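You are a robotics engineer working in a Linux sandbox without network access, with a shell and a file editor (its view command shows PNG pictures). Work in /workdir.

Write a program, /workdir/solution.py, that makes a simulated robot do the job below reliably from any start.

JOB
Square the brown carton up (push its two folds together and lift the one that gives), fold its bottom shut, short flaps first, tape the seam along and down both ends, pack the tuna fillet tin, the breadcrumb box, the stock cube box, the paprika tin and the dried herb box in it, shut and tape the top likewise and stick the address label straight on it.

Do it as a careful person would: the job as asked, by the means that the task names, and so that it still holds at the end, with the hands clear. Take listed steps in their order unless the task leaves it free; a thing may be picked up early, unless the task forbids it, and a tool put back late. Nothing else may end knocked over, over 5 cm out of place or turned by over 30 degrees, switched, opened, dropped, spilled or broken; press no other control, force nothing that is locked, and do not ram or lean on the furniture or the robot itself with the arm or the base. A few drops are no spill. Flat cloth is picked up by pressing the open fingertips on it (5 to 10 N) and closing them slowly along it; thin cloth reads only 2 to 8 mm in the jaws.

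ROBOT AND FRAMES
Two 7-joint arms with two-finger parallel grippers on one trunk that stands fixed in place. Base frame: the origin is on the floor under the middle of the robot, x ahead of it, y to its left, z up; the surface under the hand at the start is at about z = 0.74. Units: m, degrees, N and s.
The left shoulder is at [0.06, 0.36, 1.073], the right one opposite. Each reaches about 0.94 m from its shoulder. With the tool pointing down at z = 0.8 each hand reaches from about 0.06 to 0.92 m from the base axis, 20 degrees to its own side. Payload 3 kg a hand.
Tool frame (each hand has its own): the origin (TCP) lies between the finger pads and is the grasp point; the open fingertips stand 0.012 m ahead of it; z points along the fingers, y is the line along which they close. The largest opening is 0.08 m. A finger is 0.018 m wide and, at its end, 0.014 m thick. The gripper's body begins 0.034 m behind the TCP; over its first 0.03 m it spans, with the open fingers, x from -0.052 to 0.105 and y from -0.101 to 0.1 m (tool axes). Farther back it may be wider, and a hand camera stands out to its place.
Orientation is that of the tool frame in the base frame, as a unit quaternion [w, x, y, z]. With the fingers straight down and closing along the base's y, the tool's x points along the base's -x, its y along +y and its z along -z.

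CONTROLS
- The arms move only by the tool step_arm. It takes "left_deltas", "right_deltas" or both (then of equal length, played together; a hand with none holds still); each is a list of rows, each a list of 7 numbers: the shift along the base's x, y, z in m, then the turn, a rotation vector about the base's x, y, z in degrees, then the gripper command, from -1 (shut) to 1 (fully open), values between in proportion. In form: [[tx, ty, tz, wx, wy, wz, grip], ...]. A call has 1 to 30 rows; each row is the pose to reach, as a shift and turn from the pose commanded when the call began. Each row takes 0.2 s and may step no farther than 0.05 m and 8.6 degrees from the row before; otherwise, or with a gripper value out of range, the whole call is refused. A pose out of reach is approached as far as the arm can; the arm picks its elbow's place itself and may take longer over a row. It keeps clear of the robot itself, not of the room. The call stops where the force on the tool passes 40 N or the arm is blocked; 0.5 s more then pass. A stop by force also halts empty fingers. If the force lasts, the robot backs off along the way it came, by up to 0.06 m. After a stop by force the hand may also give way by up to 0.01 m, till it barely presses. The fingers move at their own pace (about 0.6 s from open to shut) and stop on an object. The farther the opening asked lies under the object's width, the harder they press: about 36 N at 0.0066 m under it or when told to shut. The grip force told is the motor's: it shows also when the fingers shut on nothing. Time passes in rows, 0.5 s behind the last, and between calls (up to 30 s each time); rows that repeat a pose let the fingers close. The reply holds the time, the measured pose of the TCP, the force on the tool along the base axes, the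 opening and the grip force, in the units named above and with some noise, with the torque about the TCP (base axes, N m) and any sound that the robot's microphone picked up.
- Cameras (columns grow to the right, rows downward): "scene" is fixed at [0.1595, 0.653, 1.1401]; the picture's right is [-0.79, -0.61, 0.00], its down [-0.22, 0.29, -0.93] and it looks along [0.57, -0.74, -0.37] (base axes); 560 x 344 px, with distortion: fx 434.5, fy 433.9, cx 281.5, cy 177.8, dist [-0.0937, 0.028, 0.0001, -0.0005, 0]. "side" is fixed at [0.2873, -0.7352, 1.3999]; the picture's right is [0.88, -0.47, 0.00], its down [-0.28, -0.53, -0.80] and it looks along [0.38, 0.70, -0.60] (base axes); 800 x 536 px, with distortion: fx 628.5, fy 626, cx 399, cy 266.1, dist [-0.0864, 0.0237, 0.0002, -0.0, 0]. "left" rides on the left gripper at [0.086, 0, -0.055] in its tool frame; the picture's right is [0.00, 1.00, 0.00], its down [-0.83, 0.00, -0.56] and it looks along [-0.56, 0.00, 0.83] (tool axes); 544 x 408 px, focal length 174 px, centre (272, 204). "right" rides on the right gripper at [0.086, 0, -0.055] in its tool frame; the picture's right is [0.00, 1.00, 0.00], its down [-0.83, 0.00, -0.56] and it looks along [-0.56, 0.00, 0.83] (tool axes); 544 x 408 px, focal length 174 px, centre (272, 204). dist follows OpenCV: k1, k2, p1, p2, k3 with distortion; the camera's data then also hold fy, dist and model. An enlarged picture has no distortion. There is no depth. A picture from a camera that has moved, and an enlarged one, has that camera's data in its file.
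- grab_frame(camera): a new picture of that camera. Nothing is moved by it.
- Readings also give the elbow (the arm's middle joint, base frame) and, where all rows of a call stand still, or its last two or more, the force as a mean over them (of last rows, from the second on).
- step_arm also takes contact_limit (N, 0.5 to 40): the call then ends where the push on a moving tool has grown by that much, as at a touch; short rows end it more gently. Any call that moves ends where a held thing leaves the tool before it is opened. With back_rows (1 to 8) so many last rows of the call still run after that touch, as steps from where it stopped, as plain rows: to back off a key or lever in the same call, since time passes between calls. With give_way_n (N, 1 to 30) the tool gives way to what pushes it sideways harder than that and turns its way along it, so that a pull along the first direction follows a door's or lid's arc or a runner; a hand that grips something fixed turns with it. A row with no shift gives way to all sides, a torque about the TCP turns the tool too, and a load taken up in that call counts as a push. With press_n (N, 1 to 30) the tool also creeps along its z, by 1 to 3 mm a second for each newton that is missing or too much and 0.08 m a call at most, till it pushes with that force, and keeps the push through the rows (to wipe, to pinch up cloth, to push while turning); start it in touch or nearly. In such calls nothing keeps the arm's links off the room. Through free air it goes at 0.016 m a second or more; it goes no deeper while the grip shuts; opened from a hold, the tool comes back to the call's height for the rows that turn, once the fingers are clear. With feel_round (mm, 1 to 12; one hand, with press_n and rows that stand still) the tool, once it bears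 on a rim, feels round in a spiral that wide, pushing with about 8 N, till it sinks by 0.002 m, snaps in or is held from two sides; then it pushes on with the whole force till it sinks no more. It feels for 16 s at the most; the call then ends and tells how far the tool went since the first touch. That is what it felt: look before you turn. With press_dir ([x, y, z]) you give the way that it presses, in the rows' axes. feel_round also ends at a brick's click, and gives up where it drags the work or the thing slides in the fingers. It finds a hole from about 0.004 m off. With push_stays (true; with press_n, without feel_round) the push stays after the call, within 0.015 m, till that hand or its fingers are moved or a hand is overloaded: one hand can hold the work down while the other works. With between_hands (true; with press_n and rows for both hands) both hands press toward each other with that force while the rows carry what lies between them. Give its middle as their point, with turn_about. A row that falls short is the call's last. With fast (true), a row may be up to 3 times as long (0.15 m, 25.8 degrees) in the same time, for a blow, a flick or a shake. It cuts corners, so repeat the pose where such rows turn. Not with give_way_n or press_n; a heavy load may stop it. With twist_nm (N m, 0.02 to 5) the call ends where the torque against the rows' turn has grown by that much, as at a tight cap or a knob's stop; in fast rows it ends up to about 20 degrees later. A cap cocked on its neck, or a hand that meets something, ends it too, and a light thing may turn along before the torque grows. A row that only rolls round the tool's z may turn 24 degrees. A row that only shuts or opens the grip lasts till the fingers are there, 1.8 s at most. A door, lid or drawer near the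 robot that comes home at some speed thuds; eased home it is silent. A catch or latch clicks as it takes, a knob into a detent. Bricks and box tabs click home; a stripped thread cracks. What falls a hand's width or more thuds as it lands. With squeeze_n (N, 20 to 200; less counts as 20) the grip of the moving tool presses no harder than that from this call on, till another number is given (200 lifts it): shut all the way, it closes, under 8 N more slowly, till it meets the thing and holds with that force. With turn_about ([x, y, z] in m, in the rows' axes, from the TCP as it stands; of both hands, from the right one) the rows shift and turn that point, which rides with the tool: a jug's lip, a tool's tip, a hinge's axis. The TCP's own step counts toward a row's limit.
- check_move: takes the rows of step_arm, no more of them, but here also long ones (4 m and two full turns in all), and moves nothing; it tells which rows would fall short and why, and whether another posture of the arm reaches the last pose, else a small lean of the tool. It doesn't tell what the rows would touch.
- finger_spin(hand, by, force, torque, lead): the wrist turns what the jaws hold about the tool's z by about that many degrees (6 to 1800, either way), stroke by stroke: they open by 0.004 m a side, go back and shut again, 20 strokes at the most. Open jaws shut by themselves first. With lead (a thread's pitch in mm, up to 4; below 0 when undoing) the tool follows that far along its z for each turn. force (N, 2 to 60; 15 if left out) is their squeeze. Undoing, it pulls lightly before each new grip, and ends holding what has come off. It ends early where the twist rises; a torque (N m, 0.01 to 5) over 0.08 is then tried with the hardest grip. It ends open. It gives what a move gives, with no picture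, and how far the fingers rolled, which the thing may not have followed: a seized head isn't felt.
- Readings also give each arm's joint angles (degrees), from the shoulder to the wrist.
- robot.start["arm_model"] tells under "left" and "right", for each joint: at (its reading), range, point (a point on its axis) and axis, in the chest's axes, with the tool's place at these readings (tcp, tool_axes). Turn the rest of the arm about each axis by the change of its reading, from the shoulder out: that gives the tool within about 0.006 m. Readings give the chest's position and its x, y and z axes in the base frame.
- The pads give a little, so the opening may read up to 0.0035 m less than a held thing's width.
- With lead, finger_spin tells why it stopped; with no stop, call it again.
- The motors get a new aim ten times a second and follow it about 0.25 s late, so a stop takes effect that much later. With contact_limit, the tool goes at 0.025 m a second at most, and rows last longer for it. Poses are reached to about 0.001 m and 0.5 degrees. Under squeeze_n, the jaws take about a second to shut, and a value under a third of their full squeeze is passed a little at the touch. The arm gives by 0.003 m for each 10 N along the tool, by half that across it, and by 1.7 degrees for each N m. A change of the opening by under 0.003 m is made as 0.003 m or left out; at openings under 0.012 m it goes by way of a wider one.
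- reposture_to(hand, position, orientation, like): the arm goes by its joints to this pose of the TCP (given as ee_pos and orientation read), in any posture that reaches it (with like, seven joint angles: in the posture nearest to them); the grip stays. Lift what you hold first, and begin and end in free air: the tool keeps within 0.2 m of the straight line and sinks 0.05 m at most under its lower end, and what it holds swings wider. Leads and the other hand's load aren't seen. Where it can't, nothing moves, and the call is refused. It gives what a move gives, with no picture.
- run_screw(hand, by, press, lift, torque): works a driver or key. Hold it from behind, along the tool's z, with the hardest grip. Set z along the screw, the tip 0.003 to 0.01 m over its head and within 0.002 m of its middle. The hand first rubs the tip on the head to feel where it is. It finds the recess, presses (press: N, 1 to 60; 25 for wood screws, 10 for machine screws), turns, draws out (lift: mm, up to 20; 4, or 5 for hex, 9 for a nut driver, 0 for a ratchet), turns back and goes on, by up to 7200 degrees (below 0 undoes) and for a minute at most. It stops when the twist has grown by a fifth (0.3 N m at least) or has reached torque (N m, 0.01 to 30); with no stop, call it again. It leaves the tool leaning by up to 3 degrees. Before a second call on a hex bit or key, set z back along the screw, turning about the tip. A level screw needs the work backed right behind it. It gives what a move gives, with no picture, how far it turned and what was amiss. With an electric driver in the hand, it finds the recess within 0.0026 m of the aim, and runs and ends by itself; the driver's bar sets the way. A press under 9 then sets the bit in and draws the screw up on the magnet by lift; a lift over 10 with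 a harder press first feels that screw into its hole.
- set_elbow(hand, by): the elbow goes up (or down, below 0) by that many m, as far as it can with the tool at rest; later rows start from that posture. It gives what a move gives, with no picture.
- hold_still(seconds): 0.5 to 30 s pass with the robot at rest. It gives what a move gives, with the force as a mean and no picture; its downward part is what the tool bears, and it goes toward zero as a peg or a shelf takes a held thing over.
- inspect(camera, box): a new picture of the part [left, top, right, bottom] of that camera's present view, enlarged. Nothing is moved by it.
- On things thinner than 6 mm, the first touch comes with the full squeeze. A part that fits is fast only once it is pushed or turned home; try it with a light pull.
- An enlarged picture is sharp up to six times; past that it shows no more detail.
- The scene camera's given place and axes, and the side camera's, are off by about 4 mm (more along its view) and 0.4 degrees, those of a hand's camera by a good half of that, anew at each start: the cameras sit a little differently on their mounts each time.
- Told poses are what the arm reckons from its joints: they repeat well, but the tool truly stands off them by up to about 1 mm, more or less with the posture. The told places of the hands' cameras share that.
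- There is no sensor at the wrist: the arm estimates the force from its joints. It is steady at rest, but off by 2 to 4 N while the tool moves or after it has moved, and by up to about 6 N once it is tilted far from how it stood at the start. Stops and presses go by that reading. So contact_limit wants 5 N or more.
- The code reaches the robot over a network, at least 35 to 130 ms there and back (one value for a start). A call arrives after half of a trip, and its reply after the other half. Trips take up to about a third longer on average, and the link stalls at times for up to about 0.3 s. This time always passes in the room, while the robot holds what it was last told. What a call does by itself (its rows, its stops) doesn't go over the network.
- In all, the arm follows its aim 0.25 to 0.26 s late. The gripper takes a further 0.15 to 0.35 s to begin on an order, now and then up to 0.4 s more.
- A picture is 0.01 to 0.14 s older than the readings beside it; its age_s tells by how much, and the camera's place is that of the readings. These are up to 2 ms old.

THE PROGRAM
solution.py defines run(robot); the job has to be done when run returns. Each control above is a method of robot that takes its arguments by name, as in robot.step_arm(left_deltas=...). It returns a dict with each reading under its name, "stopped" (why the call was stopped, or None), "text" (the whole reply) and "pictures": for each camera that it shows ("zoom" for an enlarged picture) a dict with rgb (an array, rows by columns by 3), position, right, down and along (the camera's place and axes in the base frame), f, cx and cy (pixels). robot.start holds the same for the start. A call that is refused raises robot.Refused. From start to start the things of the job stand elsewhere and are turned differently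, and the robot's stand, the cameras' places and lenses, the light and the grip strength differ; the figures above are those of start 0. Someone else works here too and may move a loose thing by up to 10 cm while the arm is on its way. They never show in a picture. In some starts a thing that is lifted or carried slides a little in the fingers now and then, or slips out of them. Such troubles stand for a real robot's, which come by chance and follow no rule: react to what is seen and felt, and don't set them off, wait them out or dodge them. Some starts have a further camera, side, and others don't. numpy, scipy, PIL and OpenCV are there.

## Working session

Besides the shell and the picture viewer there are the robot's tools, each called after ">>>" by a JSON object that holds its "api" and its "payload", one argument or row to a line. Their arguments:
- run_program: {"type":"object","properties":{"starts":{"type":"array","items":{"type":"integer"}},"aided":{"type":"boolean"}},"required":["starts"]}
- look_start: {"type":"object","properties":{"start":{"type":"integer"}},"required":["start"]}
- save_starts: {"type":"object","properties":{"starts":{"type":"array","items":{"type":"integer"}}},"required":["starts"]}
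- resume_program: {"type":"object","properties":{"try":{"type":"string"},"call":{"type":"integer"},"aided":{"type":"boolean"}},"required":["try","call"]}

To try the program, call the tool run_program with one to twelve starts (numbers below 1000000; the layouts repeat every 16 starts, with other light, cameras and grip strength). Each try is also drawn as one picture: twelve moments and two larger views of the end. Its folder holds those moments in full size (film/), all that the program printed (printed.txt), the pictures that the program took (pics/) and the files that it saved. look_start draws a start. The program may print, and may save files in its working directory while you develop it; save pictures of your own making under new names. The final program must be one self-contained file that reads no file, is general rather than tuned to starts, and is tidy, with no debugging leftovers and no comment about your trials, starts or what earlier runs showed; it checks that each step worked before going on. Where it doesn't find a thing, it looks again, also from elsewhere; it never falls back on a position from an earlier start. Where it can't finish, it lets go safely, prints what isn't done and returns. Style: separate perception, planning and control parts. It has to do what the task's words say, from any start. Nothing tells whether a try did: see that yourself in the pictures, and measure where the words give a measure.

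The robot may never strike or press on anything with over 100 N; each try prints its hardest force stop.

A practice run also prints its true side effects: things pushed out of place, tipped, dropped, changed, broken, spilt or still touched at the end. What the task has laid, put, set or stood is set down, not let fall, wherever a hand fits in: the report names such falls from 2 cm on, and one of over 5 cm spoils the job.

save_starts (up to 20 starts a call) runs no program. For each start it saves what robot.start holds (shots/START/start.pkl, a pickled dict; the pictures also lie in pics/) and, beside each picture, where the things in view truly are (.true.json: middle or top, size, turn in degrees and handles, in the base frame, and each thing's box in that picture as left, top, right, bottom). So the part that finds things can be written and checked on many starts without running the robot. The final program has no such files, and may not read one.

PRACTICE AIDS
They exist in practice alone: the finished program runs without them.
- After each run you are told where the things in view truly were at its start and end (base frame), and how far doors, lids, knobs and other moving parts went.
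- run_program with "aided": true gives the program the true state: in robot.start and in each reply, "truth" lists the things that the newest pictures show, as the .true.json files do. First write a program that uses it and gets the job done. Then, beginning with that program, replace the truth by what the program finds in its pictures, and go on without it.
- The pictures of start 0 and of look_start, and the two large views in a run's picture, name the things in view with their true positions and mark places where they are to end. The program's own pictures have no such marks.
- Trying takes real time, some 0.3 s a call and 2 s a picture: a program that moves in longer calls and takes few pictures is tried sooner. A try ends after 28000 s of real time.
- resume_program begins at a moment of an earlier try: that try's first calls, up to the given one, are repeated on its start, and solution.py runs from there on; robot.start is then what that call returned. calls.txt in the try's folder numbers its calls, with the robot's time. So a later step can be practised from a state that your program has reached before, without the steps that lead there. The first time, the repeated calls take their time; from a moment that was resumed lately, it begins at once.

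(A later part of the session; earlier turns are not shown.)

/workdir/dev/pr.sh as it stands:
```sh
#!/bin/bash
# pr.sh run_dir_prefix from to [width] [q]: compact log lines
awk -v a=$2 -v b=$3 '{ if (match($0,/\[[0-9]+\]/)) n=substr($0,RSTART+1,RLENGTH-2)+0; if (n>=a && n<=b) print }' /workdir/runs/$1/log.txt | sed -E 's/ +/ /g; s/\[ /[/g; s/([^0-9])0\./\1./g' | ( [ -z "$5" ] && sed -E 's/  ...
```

```bash
cd /workdir; cp -r src src_bak_086; grep -l "left the tool" runs/*/log.txt | wc -l; ls runs | wc -l; grep -H "left the tool" runs/*/log.txt | grep -v "Trying again\|Could not" | sed -E 's/ +/ /g; s/\[ /[/g' | awk '{print $1,$2,$3,$4,$5,$6,$7}' | cut -c1-110
```

```text
18
144
runs/076_start12/log.txt: [380] pick R p[0.574 -0.069 0.836]
runs/078_start6/log.txt: [532] put R p[0.692 0.073 0.899]
runs/078_start6/log.txt: [550] put R p[0.68 0.02 0.9
runs/078_start6/log.txt: [599] put R p[0.659 -0.2 0.901]
runs/079_start12/log.txt: [219] pick R p[0.595 0.072 0.846]
runs/079_start12/log.txt: [331] pick L p[0.571 -0.065 0.847]
runs/079_start12/log.txt: [543] stick_label L p[0.73 -0.007 0.85
runs/079_start2/log.txt: [289] put L p[0.703 0.149 0.9
runs/080_start0/log.txt: [370] take_gun R p[0.707 -0.549 0.933]
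runs/080_start13/log.txt: [256] pick R p[0.563 0.083 0.838]
runs/080_start13/log.txt: [365] pick R p[0.609 -0.024 0.849]
runs/080_start13/log.txt: [475] take_gun R p[0.747 -0.657 0.841]
runs/081_start0/log.txt: [153] put_gun_down R p[0.738 -0.424 1.19
runs/082_start97/log.txt: [316] put L p[0.565 -0.065 0.9
runs/083_start102/log.txt: [478] put_gun_down R p[0.707 -0.639 0.808]
runs/083_start102/log.txt: [491] take_gun R p[0.723 -0.664 0.875]
runs/083_start109/log.txt: [103] lay_tape R p[0.736 -0.4 1.12
runs/084_start108/log.txt: [244] put R p[0.634 0.067 0.901]
runs/084_start109/log.txt: [263] pick R p[0.675 0.135 0.849]
runs/084_start109/log.txt: [304] put L p[0.631 0.056 0.9
runs/086_start109/log.txt: [230] pick R p[0.674 0.135 0.832]
runs/086_start115/log.txt: [101] take_gun R p[0.739 -0.664 0.798]
runs/086_start115/log.txt: [238] put L p[0.655 0.12 0.901]
runs/086_start115/log.txt: [275] pick R p[0.56 0.043 0.843]
runs/086_start115/log.txt: [297] pick R p[0.56 0.045 0.827]
runs/086_start122/log.txt: [108] lay_tape R p[0.684 -0.601 0.8
runs/086_start122/log.txt: [318] put L p[0.639 -0.018 0.899]
runs/086_start122/log.txt: [337] put L p[0.584 -0.011 0.9
```

```bash
cd /workdir; cat src/a_geometry.py; cat src/c_planning.py
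```

```text
"""Squares up, folds, tapes, packs, shuts and labels a carton with two arms.

Parts: geometry, perception, planning, control, and the job that joins them.
Lengths are in metres and angles in degrees, in the robot's base frame.
"""
from collections import namedtuple
from contextlib import suppress
from dataclasses import dataclass, replace
from functools import partial
from itertools import product

import cv2
import numpy as np
from scipy.optimize import least_squares
from scipy.spatial.transform import Rotation

# =============================================================================
# Geometry
# =============================================================================

X, Y, Z = np.eye(3)
HANDS = ("left", "right")
SIDE = {"left": 1, "right": -1}
OTHER = {"left": "right", "right": "left"}

TABLE = 0.740                       # height of the bench
MAT = TABLE + 0.002                 # height of the cutting mat on it
MAT_SIZE = (0.339, 0.409)
CARD_ROW, BACK_EDGE = 0.90, 1.02    # along x: where instruction cards begin, and where loose things end
CARD_WIDTH, CARD_LEAN = 0.41, 25    # of the instruction card behind the mat

BOARD = 0.0035                      # thickness of the cardboard
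LENGTH, WIDTH, DEPTH = 0.220, 0.150, 0.091      # the carton's walls
FLAP = 0.075
WALLS = ("far", "left", "near", "right")        # the short ones are far and near

GOODS = {                           # length, width, height, in packing order
    "tuna fillet tin": (0.100, 0.055, 0.027),
    "breadcrumb box": (0.088, 0.052, 0.032),
    "stock cube box": (0.068, 0.034, 0.024),
    "paprika tin": (0.066, 0.042, 0.030),
    "dried herb box": (0.060, 0.036, 0.026),
}
LABEL = (0.114, 0.076)
LABEL_HEIGHT = TABLE + 0.075        # on its feeder
FEEDER = (0.118, 0.120, 0.075)
ROLL, HUB, ROLLER = 0.054, 0.0368, 0.012        # radii on the tape gun
GUN_TOP = TABLE + 0.050                         # the gun lies on its side
GRIP_FROM_HUB = np.array([-0.073, -0.025, -0.019])
HANDLE_FROM_HUB = np.array([-0.128, -0.025, -0.021])
HANDLE_ENDS = (-0.012, 0.120)                   # along the tool's x, when it is held
ROLLER_FROM_GRIP = np.array([0.1765, -0.036, -0.003])


def sin(degrees):
    return np.sin(np.radians(degrees))


def cos(degrees):
    return np.cos(np.radians(degrees))


def unit(vector):
    return np.asarray(vector, float) / np.linalg.norm(vector)


def heading(yaw):
    return np.array([cos(yaw), sin(yaw), 0.0])


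def yaw_of(vector):
    return float(np.degrees(np.arctan2(vector[1], vector[0])))


def wrap(angle, period=360):
    return (angle + period / 2) % period - period / 2


def at_height(point, z):
    return np.array([point[0], point[1], z])


def grid(xs, ys, z):
    return np.stack(np.broadcast_arrays(np.asarray(xs)[:, None], ys, z), axis=-1)


def rotation(axis, degrees):
    return Rotation.from_rotvec(unit(axis) * np.radians(degrees)).as_matrix()


def turn_between(start, end):
    """Rotation vector, in degrees, that takes one orientation to another."""
    return np.degrees(Rotation.from_matrix(end @ start.T).as_rotvec())


def tool_frame(fingers, camera):
    """Orientation with the fingers along one direction and the camera toward another."""
    z = unit(fingers)
    x = unit(camera - z * (camera @ z))
    return np.column_stack([x, np.cross(z, x), z])


def down(yaw=0.0):
    """Fingers straight down; at yaw 0 the camera is on the robot's side."""
    return tool_frame(-Z, -heading(yaw))


def leaning(outward, tilt):
    """Fingers down, with the hand leaning outward and its camera on the outside."""
    return tool_frame(-Z * cos(tilt) - outward * sin(tilt), outward + Z * 1e-3)


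CORNERS = np.array(list(product((-1, 1), repeat=3)))


@dataclass(frozen=True)
class Box:
    """An upright box; its length lies along the heading of its yaw."""
    centre: np.ndarray
    yaw: float
    size: tuple

    @property
    def top(self):
        return self.centre[2] + self.size[2] / 2

    def corners(self):
        return self.centre + (CORNERS * self.size / 2) @ rotation(Z, self.yaw).T

    def distance(self, points):
        """Signed distance from each point to the surface."""
        excess = np.abs((points - self.centre) @ rotation(Z, self.yaw)) - np.array(self.size) / 2
        return np.linalg.norm(np.maximum(excess, 0), axis=-1) + np.minimum(excess.max(axis=-1), 0)


def mat_box(middle):
    return Box(middle, 0, (*MAT_SIZE, 0))


@dataclass(frozen=True)
class Card:
    """The instruction card, which leans back from the middle of its lower edge."""
    foot: np.ndarray
    yaw: float

    @property
    def axes(self):
        """Into its face, along its lower edge, and up it."""
        return rotation(Z, self.yaw) @ rotation(Y, CARD_LEAN)

    def distance(self, points):
        return Box(np.array([0.05, 0, 0.15]), 0, (0.11, CARD_WIDTH + 0.02, 0.32)).distance((points - self.foot) @ self.axes)


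@dataclass(frozen=True)
class Carton:
    """The carton as a tube of four walls, which lies on a long wall or stands on an end."""
    x: float
    y: float
    yaw: float                      # heading of the long walls
    skew: float = 90.0              # angle between long and short walls
    lying: bool = False
    on_flaps: bool = False          # it stands on its open flaps
    flaps: tuple = (0, 0, 0, 0)     # inward fold of the upper flaps, in the order of WALLS

    @property
    def along(self):
        return heading(self.yaw)

    @property
    def across(self):
        return Z if self.lying else heading(self.yaw + 90)

    @property
    def slant(self):
        """Direction of the short walls."""
        return self.along * cos(self.skew) + self.across * sin(self.skew)

    @property
    def axis(self):
        return heading(self.yaw - 90) if self.lying else Z

    @property
    def centre(self):
        standing = DEPTH / 2 + (FLAP if self.on_flaps else BOARD / 2)
        return np.array([self.x, self.y, MAT + (BOARD + WIDTH / 2 * sin(self.skew) if self.lying else standing)])

    @property
    def lid(self):
        """Middle of the upper face when the flaps are shut."""
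        return self.centre + self.axis * (DEPTH + BOARD) / 2

    def wall(self, name):
        """Middle, outward normal, half-length and half-height of a wall, the last two as vectors."""
        sign = 1 if name in ("far", "left") else -1
        if name in ("left", "right"):
            outward = sign * self.across
            inside = self.centre + sign * self.slant * WIDTH / 2
            return inside + outward * BOARD / 2, outward, self.along * LENGTH / 2, self.axis * DEPTH / 2
        outward = sign * (self.along * sin(self.skew) - self.across * cos(self.skew))
        inside = self.centre + sign * self.along * LENGTH / 2
        return inside + outward * BOARD / 2, outward, self.slant * WIDTH / 2, self.axis * (DEPTH / 2 - BOARD)

    def flap(self, name, fold, end=1):
        """Hinge, direction and outward normal of a flap at this fold."""
        middle, outward, _, height = self.wall(name)
        up = self.axis * end
        return middle + height * end, up * cos(fold) - outward * sin(fold), outward * cos(fold) + up * sin(fold)

    def fold(self, name):
        return self.flaps[WALLS.index(name)]

    def with_folds(self, **folds):
        return replace(self, flaps=tuple(folds.get(name, self.fold(name)) for name in WALLS))

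    def panels(self):
        """Each wall and flap as a thin box: its middle and its three half-edges."""
        panels = []
        for name, fold in zip(WALLS, self.flaps):
            middle, outward, length, height = self.wall(name)
            panels.append([middle, length, height, outward * BOARD / 2])
            for end, angle in ((1, fold), (-1, 0 if self.lying or self.on_flaps else 90)):
                hinge, direction, normal = self.flap(name, angle, end)
                panels.append([hinge + direction * FLAP / 2, length - unit(length) * 0.003,
                               direction * FLAP / 2, normal * BOARD / 2])
        return np.array(panels)


# =============================================================================
# Planning
# =============================================================================

Pose = namedtuple("Pose", "point frame opening", defaults=(None, None, None))   # None: as it was
Transfer = namedtuple("Transfer", "room hand grasp release")

TIP, FINGER = 0.012, 0.009          # the fingertips stand this far ahead, and to either side
OPEN, SHUT = 0.08, 0.0
PLAY = 0.014                        # the fingers open this much wider than what they take
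CRUISE = 1.05                       # height at which a hand clears everything
CARRY = 0.90                        # and at which goods pass over the spread flaps
SKIM = 0.025                        # the tape gun is carried this low over the bench, so that a slip does no harm
SHOULDERS = {hand: np.array([0.06, 0.36 * SIDE[hand], 1.073]) for hand in HANDS}
END = LENGTH / 2 + BOARD            # from the carton's middle to the outside of an end wall
PINCH = 0.057                       # from a flap's hinge to where it is pinched
FLAT_SKEW = 2
FLAT_HALF = (LENGTH + WIDTH) / 2


def shifted(pose, shift):
    return pose._replace(point=pose.point + shift)


def tip_at(point, frame, edge, opening=None):
    """The pose that puts one edge of the fingertips (+1: the camera's) on a point."""
    return Pose(point - frame @ [FINGER * edge, 0, TIP], frame, opening)


def attitude(hand, frame):
    """A tool frame as a lean (rotation vector) and a yaw that lies within the wrist's range."""
    axis = np.cross(-Z, frame[:, 2])
    lean = axis / (np.linalg.norm(axis) + 1e-12) * np.arctan2(np.linalg.norm(axis), -frame[2, 2])
    camera = Rotation.from_rotvec(-lean).apply(np.array(frame[:, 0]))
    middle = -50 * SIDE[hand]
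    return np.r_[np.degrees(lean), wrap(yaw_of(-camera) - middle) + middle]


def frame_of(lean_and_yaw):
    return Rotation.from_rotvec(np.radians(lean_and_yaw[:3])).as_matrix() @ down(lean_and_yaw[3])


def spare_stretch(hand, pose):
    """How much farther the arm could stretch at this pose, and the heading of its wrist."""
    wrist = pose.point - 0.2104 * pose.frame[:, 2] - SHOULDERS[hand]
    return 0.714 - np.hypot(np.hypot(*wrist[:2]) - 0.088, wrist[2]), yaw_of(wrist)


def spare_reach(hand, pose):
    """The spare stretch; below 0 the pose is too far off, or the wrist does not turn to it."""
    spare, bearing = spare_stretch(hand, pose)
    outward_yaw = -SIDE[hand] * attitude(hand, pose.frame)[3]
    return spare if pose.frame[2, 2] >= -0.5 or -SIDE[hand] * bearing - 130 < outward_yaw < 215 else -1.0


def within_reach(hand, pose):
    """The pose, drawn toward the shoulder if it is too far off."""
    while spare_stretch(hand, pose)[0] < 0.008 and pose.point[0] > 0.4:
        pose = shifted(pose, unit(at_height(SHOULDERS[hand] - pose.point, 0)) * 0.005)
    return pose


def hand_points(pose):
    """Points on the fingers, body, camera and wrist."""
    parts = [grid([-FINGER, 0, FINGER], side * (pose.opening / 2 + np.linspace(0, thickness, 3)), z)
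             for side in (-1, 1) for z, thickness in ((TIP, 0.014), (0, 0.017), (-0.012, 0.021), (-0.024, 0.026))]
    for z in (-0.034, -0.06, -0.09):
        parts += [grid([-0.035, 0, 0.035], np.linspace(-0.102, 0.102, 11), z), grid([-0.052], [-0.045, 0, 0.045], z),
                  grid([0.055, 0.08, 0.108 if z > -0.06 else 0.122], [-0.025, 0, 0.025], min(z, -0.048))]
    parts += [grid([-0.05, 0, 0.05], [-0.05, 0, 0.05], z) for z in (-0.13, -0.18)]
    return pose.point + np.concatenate([part.reshape(-1, 3) for part in parts]) @ pose.frame.T


def clearance(points, obstacles):
    return min(obstacle.distance(points).min() for obstacle in obstacles)


def solid_points(box, count=7):
    shares = np.linspace(-0.5, 0.5, count)
    return box.centre + (grid(shares, shares, 0).reshape(-1, 3) * box.size) @ rotation(Z, box.yaw).T


def gun_boxes(gun):
    turn = rotation(Z, gun.yaw)
    rolls = [Box(gun.hub - Z * 0.022, gun.yaw + 30 * k, (2 * ROLL * cos(15), ROLL * 0.55, 0.056)) for k in range(6)]
    return rolls + [Box(gun.hub + turn @ HANDLE_FROM_HUB, gun.yaw, (0.13, 0.02, 0.03))]


def label_boxes(label):
    feeder = at_height(label.centre + heading(label.yaw) * 0.024, TABLE + FEEDER[2] / 2)
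    return [Box(feeder, label.yaw, FEEDER), replace(label, size=(*LABEL, 0.012))]


def carton_boxes(carton):
    """The open carton with its long flaps spread flat and its short flaps upright."""
    short = [Box(carton.lid + carton.along * LENGTH / 2 * end + Z * FLAP / 2, carton.yaw, (0.016, WIDTH, FLAP)) for end in (-1, 1)]
    return [Box(carton.centre, carton.yaw, (2 * END, WIDTH + 2 * BOARD, DEPTH)),
            Box(carton.lid, carton.yaw, (LENGTH, WIDTH + 2 * FLAP + 2 * BOARD, 0.014)), *short]


def parked(hand):
    return Pose(np.array([0.64, 0.62 * SIDE[hand], CRUISE + 0.03]), down(-40 * SIDE[hand]))


def above(hand, x, y):
    """A pose that looks down on the bench ahead of this point."""
    return within_reach(hand, Pose(np.array([x, y, CRUISE]), down(), OPEN))


def beside(hand, spot):
    """A pose that looks at the carton from the hand's own side."""
    return within_reach(hand, Pose(at_height(spot + Y * SIDE[hand] * 0.17, 1.11), leaning(Y * SIDE[hand], 20), OPEN))


def work_spot(mat):
    """Where the carton is folded: on the mat, as far as the left arm reaches."""
    return np.array([mat[0] - 0.062, max(mat[1] - 0.015, -0.315), MAT])


# ---- squaring up ----------------------------------------------------------------------------------

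class Squaring:
    """Poses of the two hands that push the folds of the flat carton together and raise the right one."""

    def __init__(self, flat):
        self.flat, self.along = flat, flat.along
        self.left_fold = at_height(flat.centre, MAT) - flat.along * FLAT_HALF
        right_fold = self.left_fold + flat.along * 2 * FLAT_HALF
        self.pivot = right_fold + Z * 0.0088 - self.rising(FLAT_SKEW) * WIDTH   # the groove is 8.8 mm up
        for self.slide in np.arange(0.125, 0.03, -0.005):
            self.reach = min(spare_reach("left", self.left(angle, 0.004)) for angle in range(24, 85, 6))
            if self.reach > 0.004:
                break

    def rising(self, angle):
        return self.along * cos(angle) + Z * sin(angle)

    def slid(self, angle):
        """The left hand pushes the carton on as it rises, to get room for leaning its camera down."""
        return self.along * self.slide * np.clip((cos(20) - cos(angle)) / (cos(20) - cos(84)), 0, 1)

    def left(self, angle, push):
        tilt = np.interp(angle, (50, 84), (7, 26))
        height = np.interp(angle, (16, 24), (0.0025, 0.0045)) + 2 * FINGER * sin(tilt)
        point = self.left_fold + self.slid(angle) + self.along * push + Z * height
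        return tip_at(point, leaning(-self.along, tilt), -1, 0.04)

    def right(self, angle, push, press=0.0):
        frame = tool_frame(-Z * cos(20) - self.along * sin(20), -self.along)
< truncated lines 378-415 >
...aces the robot, on the lying carton."""
    return carton.centre + carton.slant * WIDTH / 2 + carton.axis * DEPTH / 2 + Z * BOARD / 2


def pinch(carton, hinge, pitch):
    """The fingers on that flap's tip, pointing at its hinge and this far from straight down."""
    frame = tool_frame(-carton.axis * sin(pitch) - Z * cos(pitch), carton.along)
    return Pose(hinge - frame[:, 2] * PINCH, frame)


def standing_up(carton):
    """Poses that tip the lying carton up over its far lower edge. It is drawn in late, to keep it over the bench."""
    edge = at_height(carton.centre - carton.axis * (DEPTH / 2 + FLAP), MAT)
    poses = []
    for angle in range(10, 91, 10):
        lift = np.interp(angle, (0, 20, 90), (0, 0.012, 0.045))
        hinge = edge + rotation(-carton.along, angle) @ (upper_hinge(carton) - edge) + carton.axis * 0.2 * (angle / 90) ** 2
        poses.append(pinch(carton, hinge + Z * lift, min(60, 90 - angle)))
    return poses


def standing(carton):
    """The pinch on the right flap of the carton as it stands."""
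    hinge, direction, _ = carton.flap("right", carton.fold("right"))
    return Pose(hinge + direction * PINCH, down(carton.yaw))


# ---- flaps ----------------------------------------------------------------------------------------

def spreading(carton, hand, angle, radius, gap=0.0):
    """Fingers on the inner face of the hand's long flap, which stands this far outward."""
    tilt = 28 if hand == "left" else 20
    hinge, direction, normal = carton.flap(hand, -angle)
    point = hinge + direction * radius - normal * (BOARD / 2 + gap)
    return tip_at(point, leaning(carton.wall(hand)[1], tilt), 1 if angle < 90 - tilt else -1, 0.05)


def folding_short(carton, name, angle):
    """Shut fingers on the tip of a short flap; they bear down on it, as a push would slide the carton."""
    hinge, direction, normal = carton.flap(name, angle)
    inward = -carton.wall(name)[1]
    closing = unit(inward + carton.along * np.sign(inward @ carton.along))
    point = hinge + direction * np.interp(angle, (90, 100), (FLAP, 0.054)) + normal * BOARD / 2 + carton.slant * 0.02
    point += inward * np.interp(angle, (90, 100), (0, 0.014)) + Z * (TIP - np.interp(angle, (15, 35), (0.0025, 0)))
    return Pose(point, tool_frame(-Z, -carton.across + closing * (carton.across @ closing)), SHUT)


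def holding_short(carton):
    """The open right hand on both short flaps, between their tips and clear of the left flap."""
    tips = [hinge + direction * FLAP for hinge, direction, _ in
            (carton.flap(name, carton.fold(name)) for name in ("near", "far"))]
    point = at_height(np.mean(tips, axis=0) - carton.slant * 0.04, carton.lid[2] + TIP - 0.0025)
    return Pose(point, down(carton.yaw + 90), OPEN)


def folding_long(carton, hand, angle, offset=0.0):
    """Fingers on the outer face of the hand's long flap. The right camera is on top, clear of the tape gun."""
    hinge, direction, normal = carton.flap(hand, angle)
    gap = BOARD / 2 + max(0, 2 * FINGER * sin(angle - 45))
    frame = tool_frame(-Z - carton.wall(hand)[1], -Z * SIDE[hand])
    return tip_at(hinge + direction * 0.06 + normal * gap + carton.along * offset, frame, -SIDE[hand], 0.06)


def on_lid(carton, along, across, height, turn=0):
    """The left fingertips on the shut flaps; turned by 45 degrees, they straddle the seam."""
    point = carton.lid + carton.along * along + carton.across * across + Z * height
    return tip_at(point, rotation(Z, turn) @ leaning(carton.across, 45), 1, 0.06)


# ---- tape gun -------------------------------------------------------------------------------------

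def gun_grasp(gun):
    return Pose(gun.hub + rotation(Z, gun.yaw) @ GRIP_FROM_HUB, down(gun.yaw), 0.05)


def seated(pose, seat):
    """The pose that puts a gun which has shifted in the fingers where this pose would put one that has not."""
    frame = pose.frame @ rotation(Y, -seat.sag)
    return pose._replace(point=pose.point + pose.frame[:, 0] * seat.slide - frame[:, 2] * seat.sink, frame=frame)


def gun_swing(carton):
    """Poses to the right of the carton that stand the level gun up over its roller, in line with the seam."""
    poses = []
    for pitch in range(0, 90, 15):
        below = (ROLLER_FROM_GRIP[0] + ROLLER) * sin(pitch) + (GUN_TOP + GRIP_FROM_HUB[2] - TABLE) * cos(pitch)
        point = np.array([0.61, carton.y - np.interp(pitch, (30, 75), (0.23, 0.19)), TABLE + SKIM + below])
        poses.append(Pose(point, rotation(heading(90 - pitch), pitch) @ down(-pitch)))
    return poses + [shifted(rolling(carton, -0.04, MAT + ROLLER + SKIM - carton.lid[2], 0), -carton.across * 0.16)]


def round_corner(carton):
    """Poses that take the hanging gun from there to behind the far wall."""
    return [shifted(rolling(carton, END + 0.034, -0.04, 22), -carton.across * 0.13), rolling(carton, END + 0.03, -0.04, 5)]


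def over_end(carton, name):
    """The hand with its camera out beyond an end wall."""
    outward = carton.wall(name)[1]
    return Pose(carton.lid + outward * END + Z * 0.09, tool_frame(-Z, outward))


def rolling(carton, along, height, lean):
    """The gun hanging over the seam, its roller here from the lid's middle, its head leaning ahead."""
    ahead = carton.along * sin(lean) - Z * cos(lean)
    gun = np.column_stack([ahead, np.cross(-carton.across, ahead), -carton.across])
    return Pose(carton.lid + carton.along * along + Z * height - gun @ ROLLER_FROM_GRIP, gun @ down())


# ---- turning over ---------------------------------------------------------------------------------

def clamping(point, yaw, roll, gap):
    """Both hands on the long walls at either side of a point, rolled about the line between them."""
    across = heading(yaw + 90)
    poses = {}
    for hand in HANDS:
        outward = across * SIDE[hand]
        frame = rotation(across, roll) @ tool_frame(-Z * cos(65) - outward * sin(65), Z)
        poses[hand] = tip_at(point + outward * (WIDTH / 2 + BOARD + gap), frame, 1, 0.06)
    return poses


# ---- packing --------------------------------------------------------------------------------------

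# Where each thing goes: its middle along and across the carton, its turn, and the height of its underside.
STOWAGE = dict(zip(GOODS, ((0.054, 0, 0, 0), (-0.053, 0, 0, 0), (0, -0.051, 0, 0),
                           (0, -0.010, 90, 0.032), (0, 0.051, 0, 0))))


def stowed(name, size, carton):
    along, across, turn, height = STOWAGE[name]
    middle = carton.centre + carton.along * along + carton.across * across
    return Box(at_height(middle, MAT + 2 * BOARD + height + size[2] / 2), carton.yaw + turn, size)


def peering(carton, frame):
    """The upright hand with its camera over the middle of the carton."""
    return Pose(carton.lid + Z * 0.12 - frame[:, 0] * 0.075, frame)


def shoving(carton, y):
    """Poses of the fingers inside a long wall that slide the open carton to this y and straighten it."""
    way = np.sign(y - carton.y)
    goal = replace(carton, y=y, yaw=0)
    return [Pose(at.lid + at.across * way * (WIDTH / 2 - FINGER - gap) - Z * 0.004, down(at.yaw + 90), 0.06)
            for at, gap in ((carton, 0.015), (carton, 0), (goal, 0), (goal, 0.015))]


def carried(grasp, box, goal):
    """Where a grasp ends up when its box is taken to the goal."""
    turn = rotation(Z, goal.yaw - box.yaw)
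    return Pose(goal.centre + turn @ (grasp.point - box.centre), turn @ grasp.frame, grasp.opening)


def grasps_of(box, leans, offsets):
    for quarter, lean, offset in product(range(4), leans, offsets):
        yaw, width = box.yaw + 90 * quarter, box.size[1 - quarter % 2]
        if width < OPEN - 0.01 and abs(offset) < box.size[quarter % 2] / 2 - 0.012:
            point = at_height(box.centre + heading(yaw) * offset, box.top - 0.001 - 0.003 * abs(sin(lean)))
            yield Pose(point, rotation(heading(yaw + 90), lean) @ down(yaw), width + PLAY)


def room_for(hand, pose, obstacles):
    """The least clearance of a hand that comes in along its fingers; below 0 it does not fit or reach."""
    back = -pose.frame[:, 2]
    reach = min(spare_reach(hand, shifted(pose, shift)) for shift in (0, back * 0.06, at_height([0, 0], 0.9 - pose.point[2])))
    if reach < 0.004:
        return reach - 0.004
    points = hand_points(pose)
    return min(clearance(points + back * np.arange(0, 0.1, 0.015)[:, None, None], obstacles),
               points[:, 2].min() - MAT, 0.012)


def releases_in(carton, name, grasp, box):
    """Upright poses that let the thing go over its place, as deep as the hand fits between the flaps."""
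    for half_turn in (0, 180):
        goal = stowed(name, box.size, carton)
        pose = carried(grasp, box, replace(goal, yaw=goal.yaw + half_turn))
        pose = pose._replace(point=at_height(pose.point, max(pose.point[2] + 0.001, carton.lid[2] - 0.032)))
        if np.abs((hand_points(pose) - carton.centre) @ carton.along).max() < LENGTH / 2 - 0.003:
            yield pose


def best_of(plans):
    """The plan that leaves the most room, if any leaves some."""
    return max((plan for plan in plans if plan.room > 0), key=lambda plan: plan.room, default=None)


def packings(name, box, carton, obstacles):
    """Ways to take a thing straight into the carton."""
    for hand, grasp in product(HANDS, grasps_of(box, (0,), (0, 0.006, -0.006, 0.012))):
        for release in releases_in(carton, name, grasp, box):
            if spare_reach(hand, shifted(release, Z * 0.14)) > 0:
                off_centre = np.linalg.norm((grasp.point - box.centre)[:2])
                yield Transfer(room_for(hand, grasp, obstacles) - 0.1 * off_centre, hand, grasp, release)


def ranked(poses, obstacles):
    """Those of these poses that a hand can take, roomy and upright ones first."""
    rated = [(room_for(hand, pose, obstacles) - 0.02 * min(1 + pose.frame[2, 2], 0.2), hand, pose)
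             for pose in poses for hand in HANDS]
    return sorted((entry for entry in rated if entry[0] > 0), key=lambda entry: -entry[0])


def relays(name, box, carton, obstacles):
    """Ways to set a thing down on a free spot from where it can be packed."""
    grasps = ranked(grasps_of(box, (0, 18, -18, 35, -35), (0, 0.012, -0.012)), obstacles)[:12]
    spots = [replace(box, centre=at_height([x, y], box.centre[2]), yaw=yaw) for yaw in (0, 90)
             for x in np.arange(0.565, 0.8, 0.03) for y in carton.y + np.arange(0.2, 0.5, 0.03)]
    spots = sorted(spots, key=lambda spot: -min(clearance(solid_points(spot, 3), obstacles), 0.06))
    for spot in spots[:40] if grasps else ():
        onward = best_of(packings(name, spot, carton, obstacles))
        if onward and clearance(solid_points(spot), obstacles) > 0.012:
            for (room, hand, grasp), half_turn in product(grasps, (0, 180)):
                release = carried(grasp, box, replace(spot, yaw=spot.yaw + half_turn))
                yield Transfer(min(room, onward.room, room_for(hand, release, obstacles)), hand, grasp, release)


def presses_at(spots, leans):
    """Shut fingertips on these spots, the hand leaning by these rotation vectors."""
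    for lean, yaw in product(leans, range(0, 360, 30)):
        frame = frame_of([*lean, yaw])
        lowest = [*-np.sign(frame[2, :2].round(2)) * (FINGER, 0.012), TIP]
        yield from (Pose(spot - frame @ lowest, frame, SHUT) for spot in spots)


def presses_on(box, obstacles):
    """Presses on the middle of a thing's top or, where there is no room for those, on its near rim from afar."""
    middle = at_height(box.centre, box.top)
    leans = [np.zeros(3)] + [heading(direction) * tilt for direction in range(0, 360, 45) for tilt in (12, 24, 36)]
    presses = ranked(presses_at([middle], leans), obstacles)
    if not presses or presses[0][0] < 0.004:
        rim = solid_points(replace(box, centre=middle, size=tuple(np.subtract(box.size, 0.022))), 3)
        leans = [heading(direction) * tilt for direction in range(-150, -29, 15) for tilt in (20, 30, 40, 50, 60)]
        presses += ranked(presses_at(rim[np.argsort(rim[:, 0])[[0, 1, 4]]], leans), obstacles)
    return sorted(presses, key=lambda entry: -entry[0])[:12]


def drags(box, obstacles):
    """Ways to slide a thing, under the fingertips, to where it can be grasped, or at least toward the robot."""
    presses = presses_on(box, obstacles)
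    least = min(clearance(solid_points(box), obstacles) - 0.002, 0.006)
    for distance, direction in product((0.025, 0.05, 0.08), range(0, 360, 30)) if presses else ():
        path = np.outer(np.linspace(0.25, 1, 4), heading(direction) * distance)
        goal = replace(box, centre=box.centre + path[-1])
        if goal.centre[0] > 0.54 and clearance(solid_points(box) + path[:, None], obstacles) > least:
            onward = max([-0.04 * path[-1, 0]] + [room for room, _, _ in ranked(grasps_of(goal, (0, 18, -18), (0,)), obstacles)])
            for room, hand, press in presses if onward > 0 else ():
                rooms = [room, onward] + [room_for(hand, shifted(press, shift), obstacles) for shift in path[1::2]]
                yield Transfer(min(rooms), hand, press, shifted(press, path[-1]))


def alike(first, second):
    return first.hand == second.hand and np.linalg.norm(first.grasp.point - second.grasp.point) < 0.02 \
        and np.linalg.norm(turn_between(first.grasp.frame, second.grasp.frame)) < 15


def plan_packing(name, box, carton, obstacles, failed):
    """The next move for a thing, as its kind and its poses: the most direct one that leaves fair room."""
    fallback = (None, None)
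    for kind, plans in (("pack", packings(name, box, carton, obstacles)), ("relay", relays(name, box, carton, obstacles)),
                        ("drag", drags(box, obstacles))):
        plan = best_of(plan for plan in plans if not any(alike(plan, other) for other in failed))
        if plan and plan.room > 0.004:
            return kind, plan
        if plan and (fallback[1] is None or plan.room > fallback[1].room):
            fallback = kind, plan
    return fallback


# ---- label ----------------------------------------------------------------------------------------

def label_frame(yaw, pitch):
    """One finger over the label and one under it, pointing along it and down by the pitch."""
    return tool_frame(heading(yaw) * cos(pitch) - Z * sin(pitch), heading(yaw + 90))


def label_grasp(label):
    frame = label_frame(label.yaw, 32)
    tips = label.centre - heading(label.yaw) * (LABEL[0] / 2 - 0.014) + Z * 0.007
    return Pose(tips - frame[:, 2] * TIP, frame, 0.025)


def label_place(carton):
    return carton.lid + carton.across * 0.030


def laying_label(carton):
    """Poses that set the label's free end down and roll the rest on after it."""
    return [Pose(label_place(carton) + carton.along * along + Z * height, label_frame(carton.yaw, 45))
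            for along, height in ((-0.012, 0.1), (-0.012, 0.09), (-0.016, 0.08), (-0.03, 0.065),
                                  (-0.042, 0.045), (-0.05, 0.034))]
```

```bash
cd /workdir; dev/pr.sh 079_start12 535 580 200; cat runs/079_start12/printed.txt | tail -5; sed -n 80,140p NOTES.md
```

```text
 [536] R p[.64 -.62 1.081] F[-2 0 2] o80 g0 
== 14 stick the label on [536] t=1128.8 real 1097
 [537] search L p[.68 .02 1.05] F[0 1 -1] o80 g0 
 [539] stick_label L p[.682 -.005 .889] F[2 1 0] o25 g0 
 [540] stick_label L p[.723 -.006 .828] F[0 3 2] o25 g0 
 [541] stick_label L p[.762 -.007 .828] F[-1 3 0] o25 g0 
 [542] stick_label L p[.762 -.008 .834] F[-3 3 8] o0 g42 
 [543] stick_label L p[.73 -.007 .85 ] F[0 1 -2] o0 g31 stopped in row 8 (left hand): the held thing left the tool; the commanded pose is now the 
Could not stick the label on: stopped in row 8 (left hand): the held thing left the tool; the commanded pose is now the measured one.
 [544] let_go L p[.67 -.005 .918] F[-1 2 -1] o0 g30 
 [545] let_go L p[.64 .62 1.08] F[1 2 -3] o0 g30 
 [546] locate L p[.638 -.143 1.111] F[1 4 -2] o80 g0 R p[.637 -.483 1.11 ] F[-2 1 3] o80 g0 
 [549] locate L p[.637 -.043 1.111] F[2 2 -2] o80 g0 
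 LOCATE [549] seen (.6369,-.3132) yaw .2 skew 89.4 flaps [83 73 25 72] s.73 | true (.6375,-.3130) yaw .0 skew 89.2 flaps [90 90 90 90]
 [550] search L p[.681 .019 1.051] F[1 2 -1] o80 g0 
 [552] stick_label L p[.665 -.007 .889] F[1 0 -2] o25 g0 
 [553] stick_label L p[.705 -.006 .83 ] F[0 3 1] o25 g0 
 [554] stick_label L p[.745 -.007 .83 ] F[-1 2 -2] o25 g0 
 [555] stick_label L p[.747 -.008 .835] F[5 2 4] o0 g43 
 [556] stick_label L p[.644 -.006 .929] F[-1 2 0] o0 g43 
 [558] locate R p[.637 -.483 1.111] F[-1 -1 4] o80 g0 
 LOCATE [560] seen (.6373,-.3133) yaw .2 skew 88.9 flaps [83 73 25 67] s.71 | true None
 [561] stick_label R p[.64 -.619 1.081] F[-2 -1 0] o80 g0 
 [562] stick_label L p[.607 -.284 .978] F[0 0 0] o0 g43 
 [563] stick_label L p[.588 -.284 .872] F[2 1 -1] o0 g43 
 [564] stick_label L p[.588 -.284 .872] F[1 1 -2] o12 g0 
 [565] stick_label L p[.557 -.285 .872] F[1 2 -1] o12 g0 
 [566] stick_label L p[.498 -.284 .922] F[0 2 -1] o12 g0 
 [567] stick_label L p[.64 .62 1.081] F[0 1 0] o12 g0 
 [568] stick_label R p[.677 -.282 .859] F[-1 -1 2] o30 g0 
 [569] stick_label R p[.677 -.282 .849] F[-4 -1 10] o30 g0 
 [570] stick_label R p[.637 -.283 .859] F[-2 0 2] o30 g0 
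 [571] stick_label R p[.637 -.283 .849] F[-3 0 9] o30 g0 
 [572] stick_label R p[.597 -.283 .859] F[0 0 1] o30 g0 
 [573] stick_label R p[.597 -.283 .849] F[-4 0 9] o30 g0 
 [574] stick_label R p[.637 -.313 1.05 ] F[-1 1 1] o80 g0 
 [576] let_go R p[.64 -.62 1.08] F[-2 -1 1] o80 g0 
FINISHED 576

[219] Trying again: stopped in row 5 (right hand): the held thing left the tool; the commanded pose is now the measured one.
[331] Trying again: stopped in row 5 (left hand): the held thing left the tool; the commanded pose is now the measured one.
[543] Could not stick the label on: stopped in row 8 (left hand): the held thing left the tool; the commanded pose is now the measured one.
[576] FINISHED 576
```

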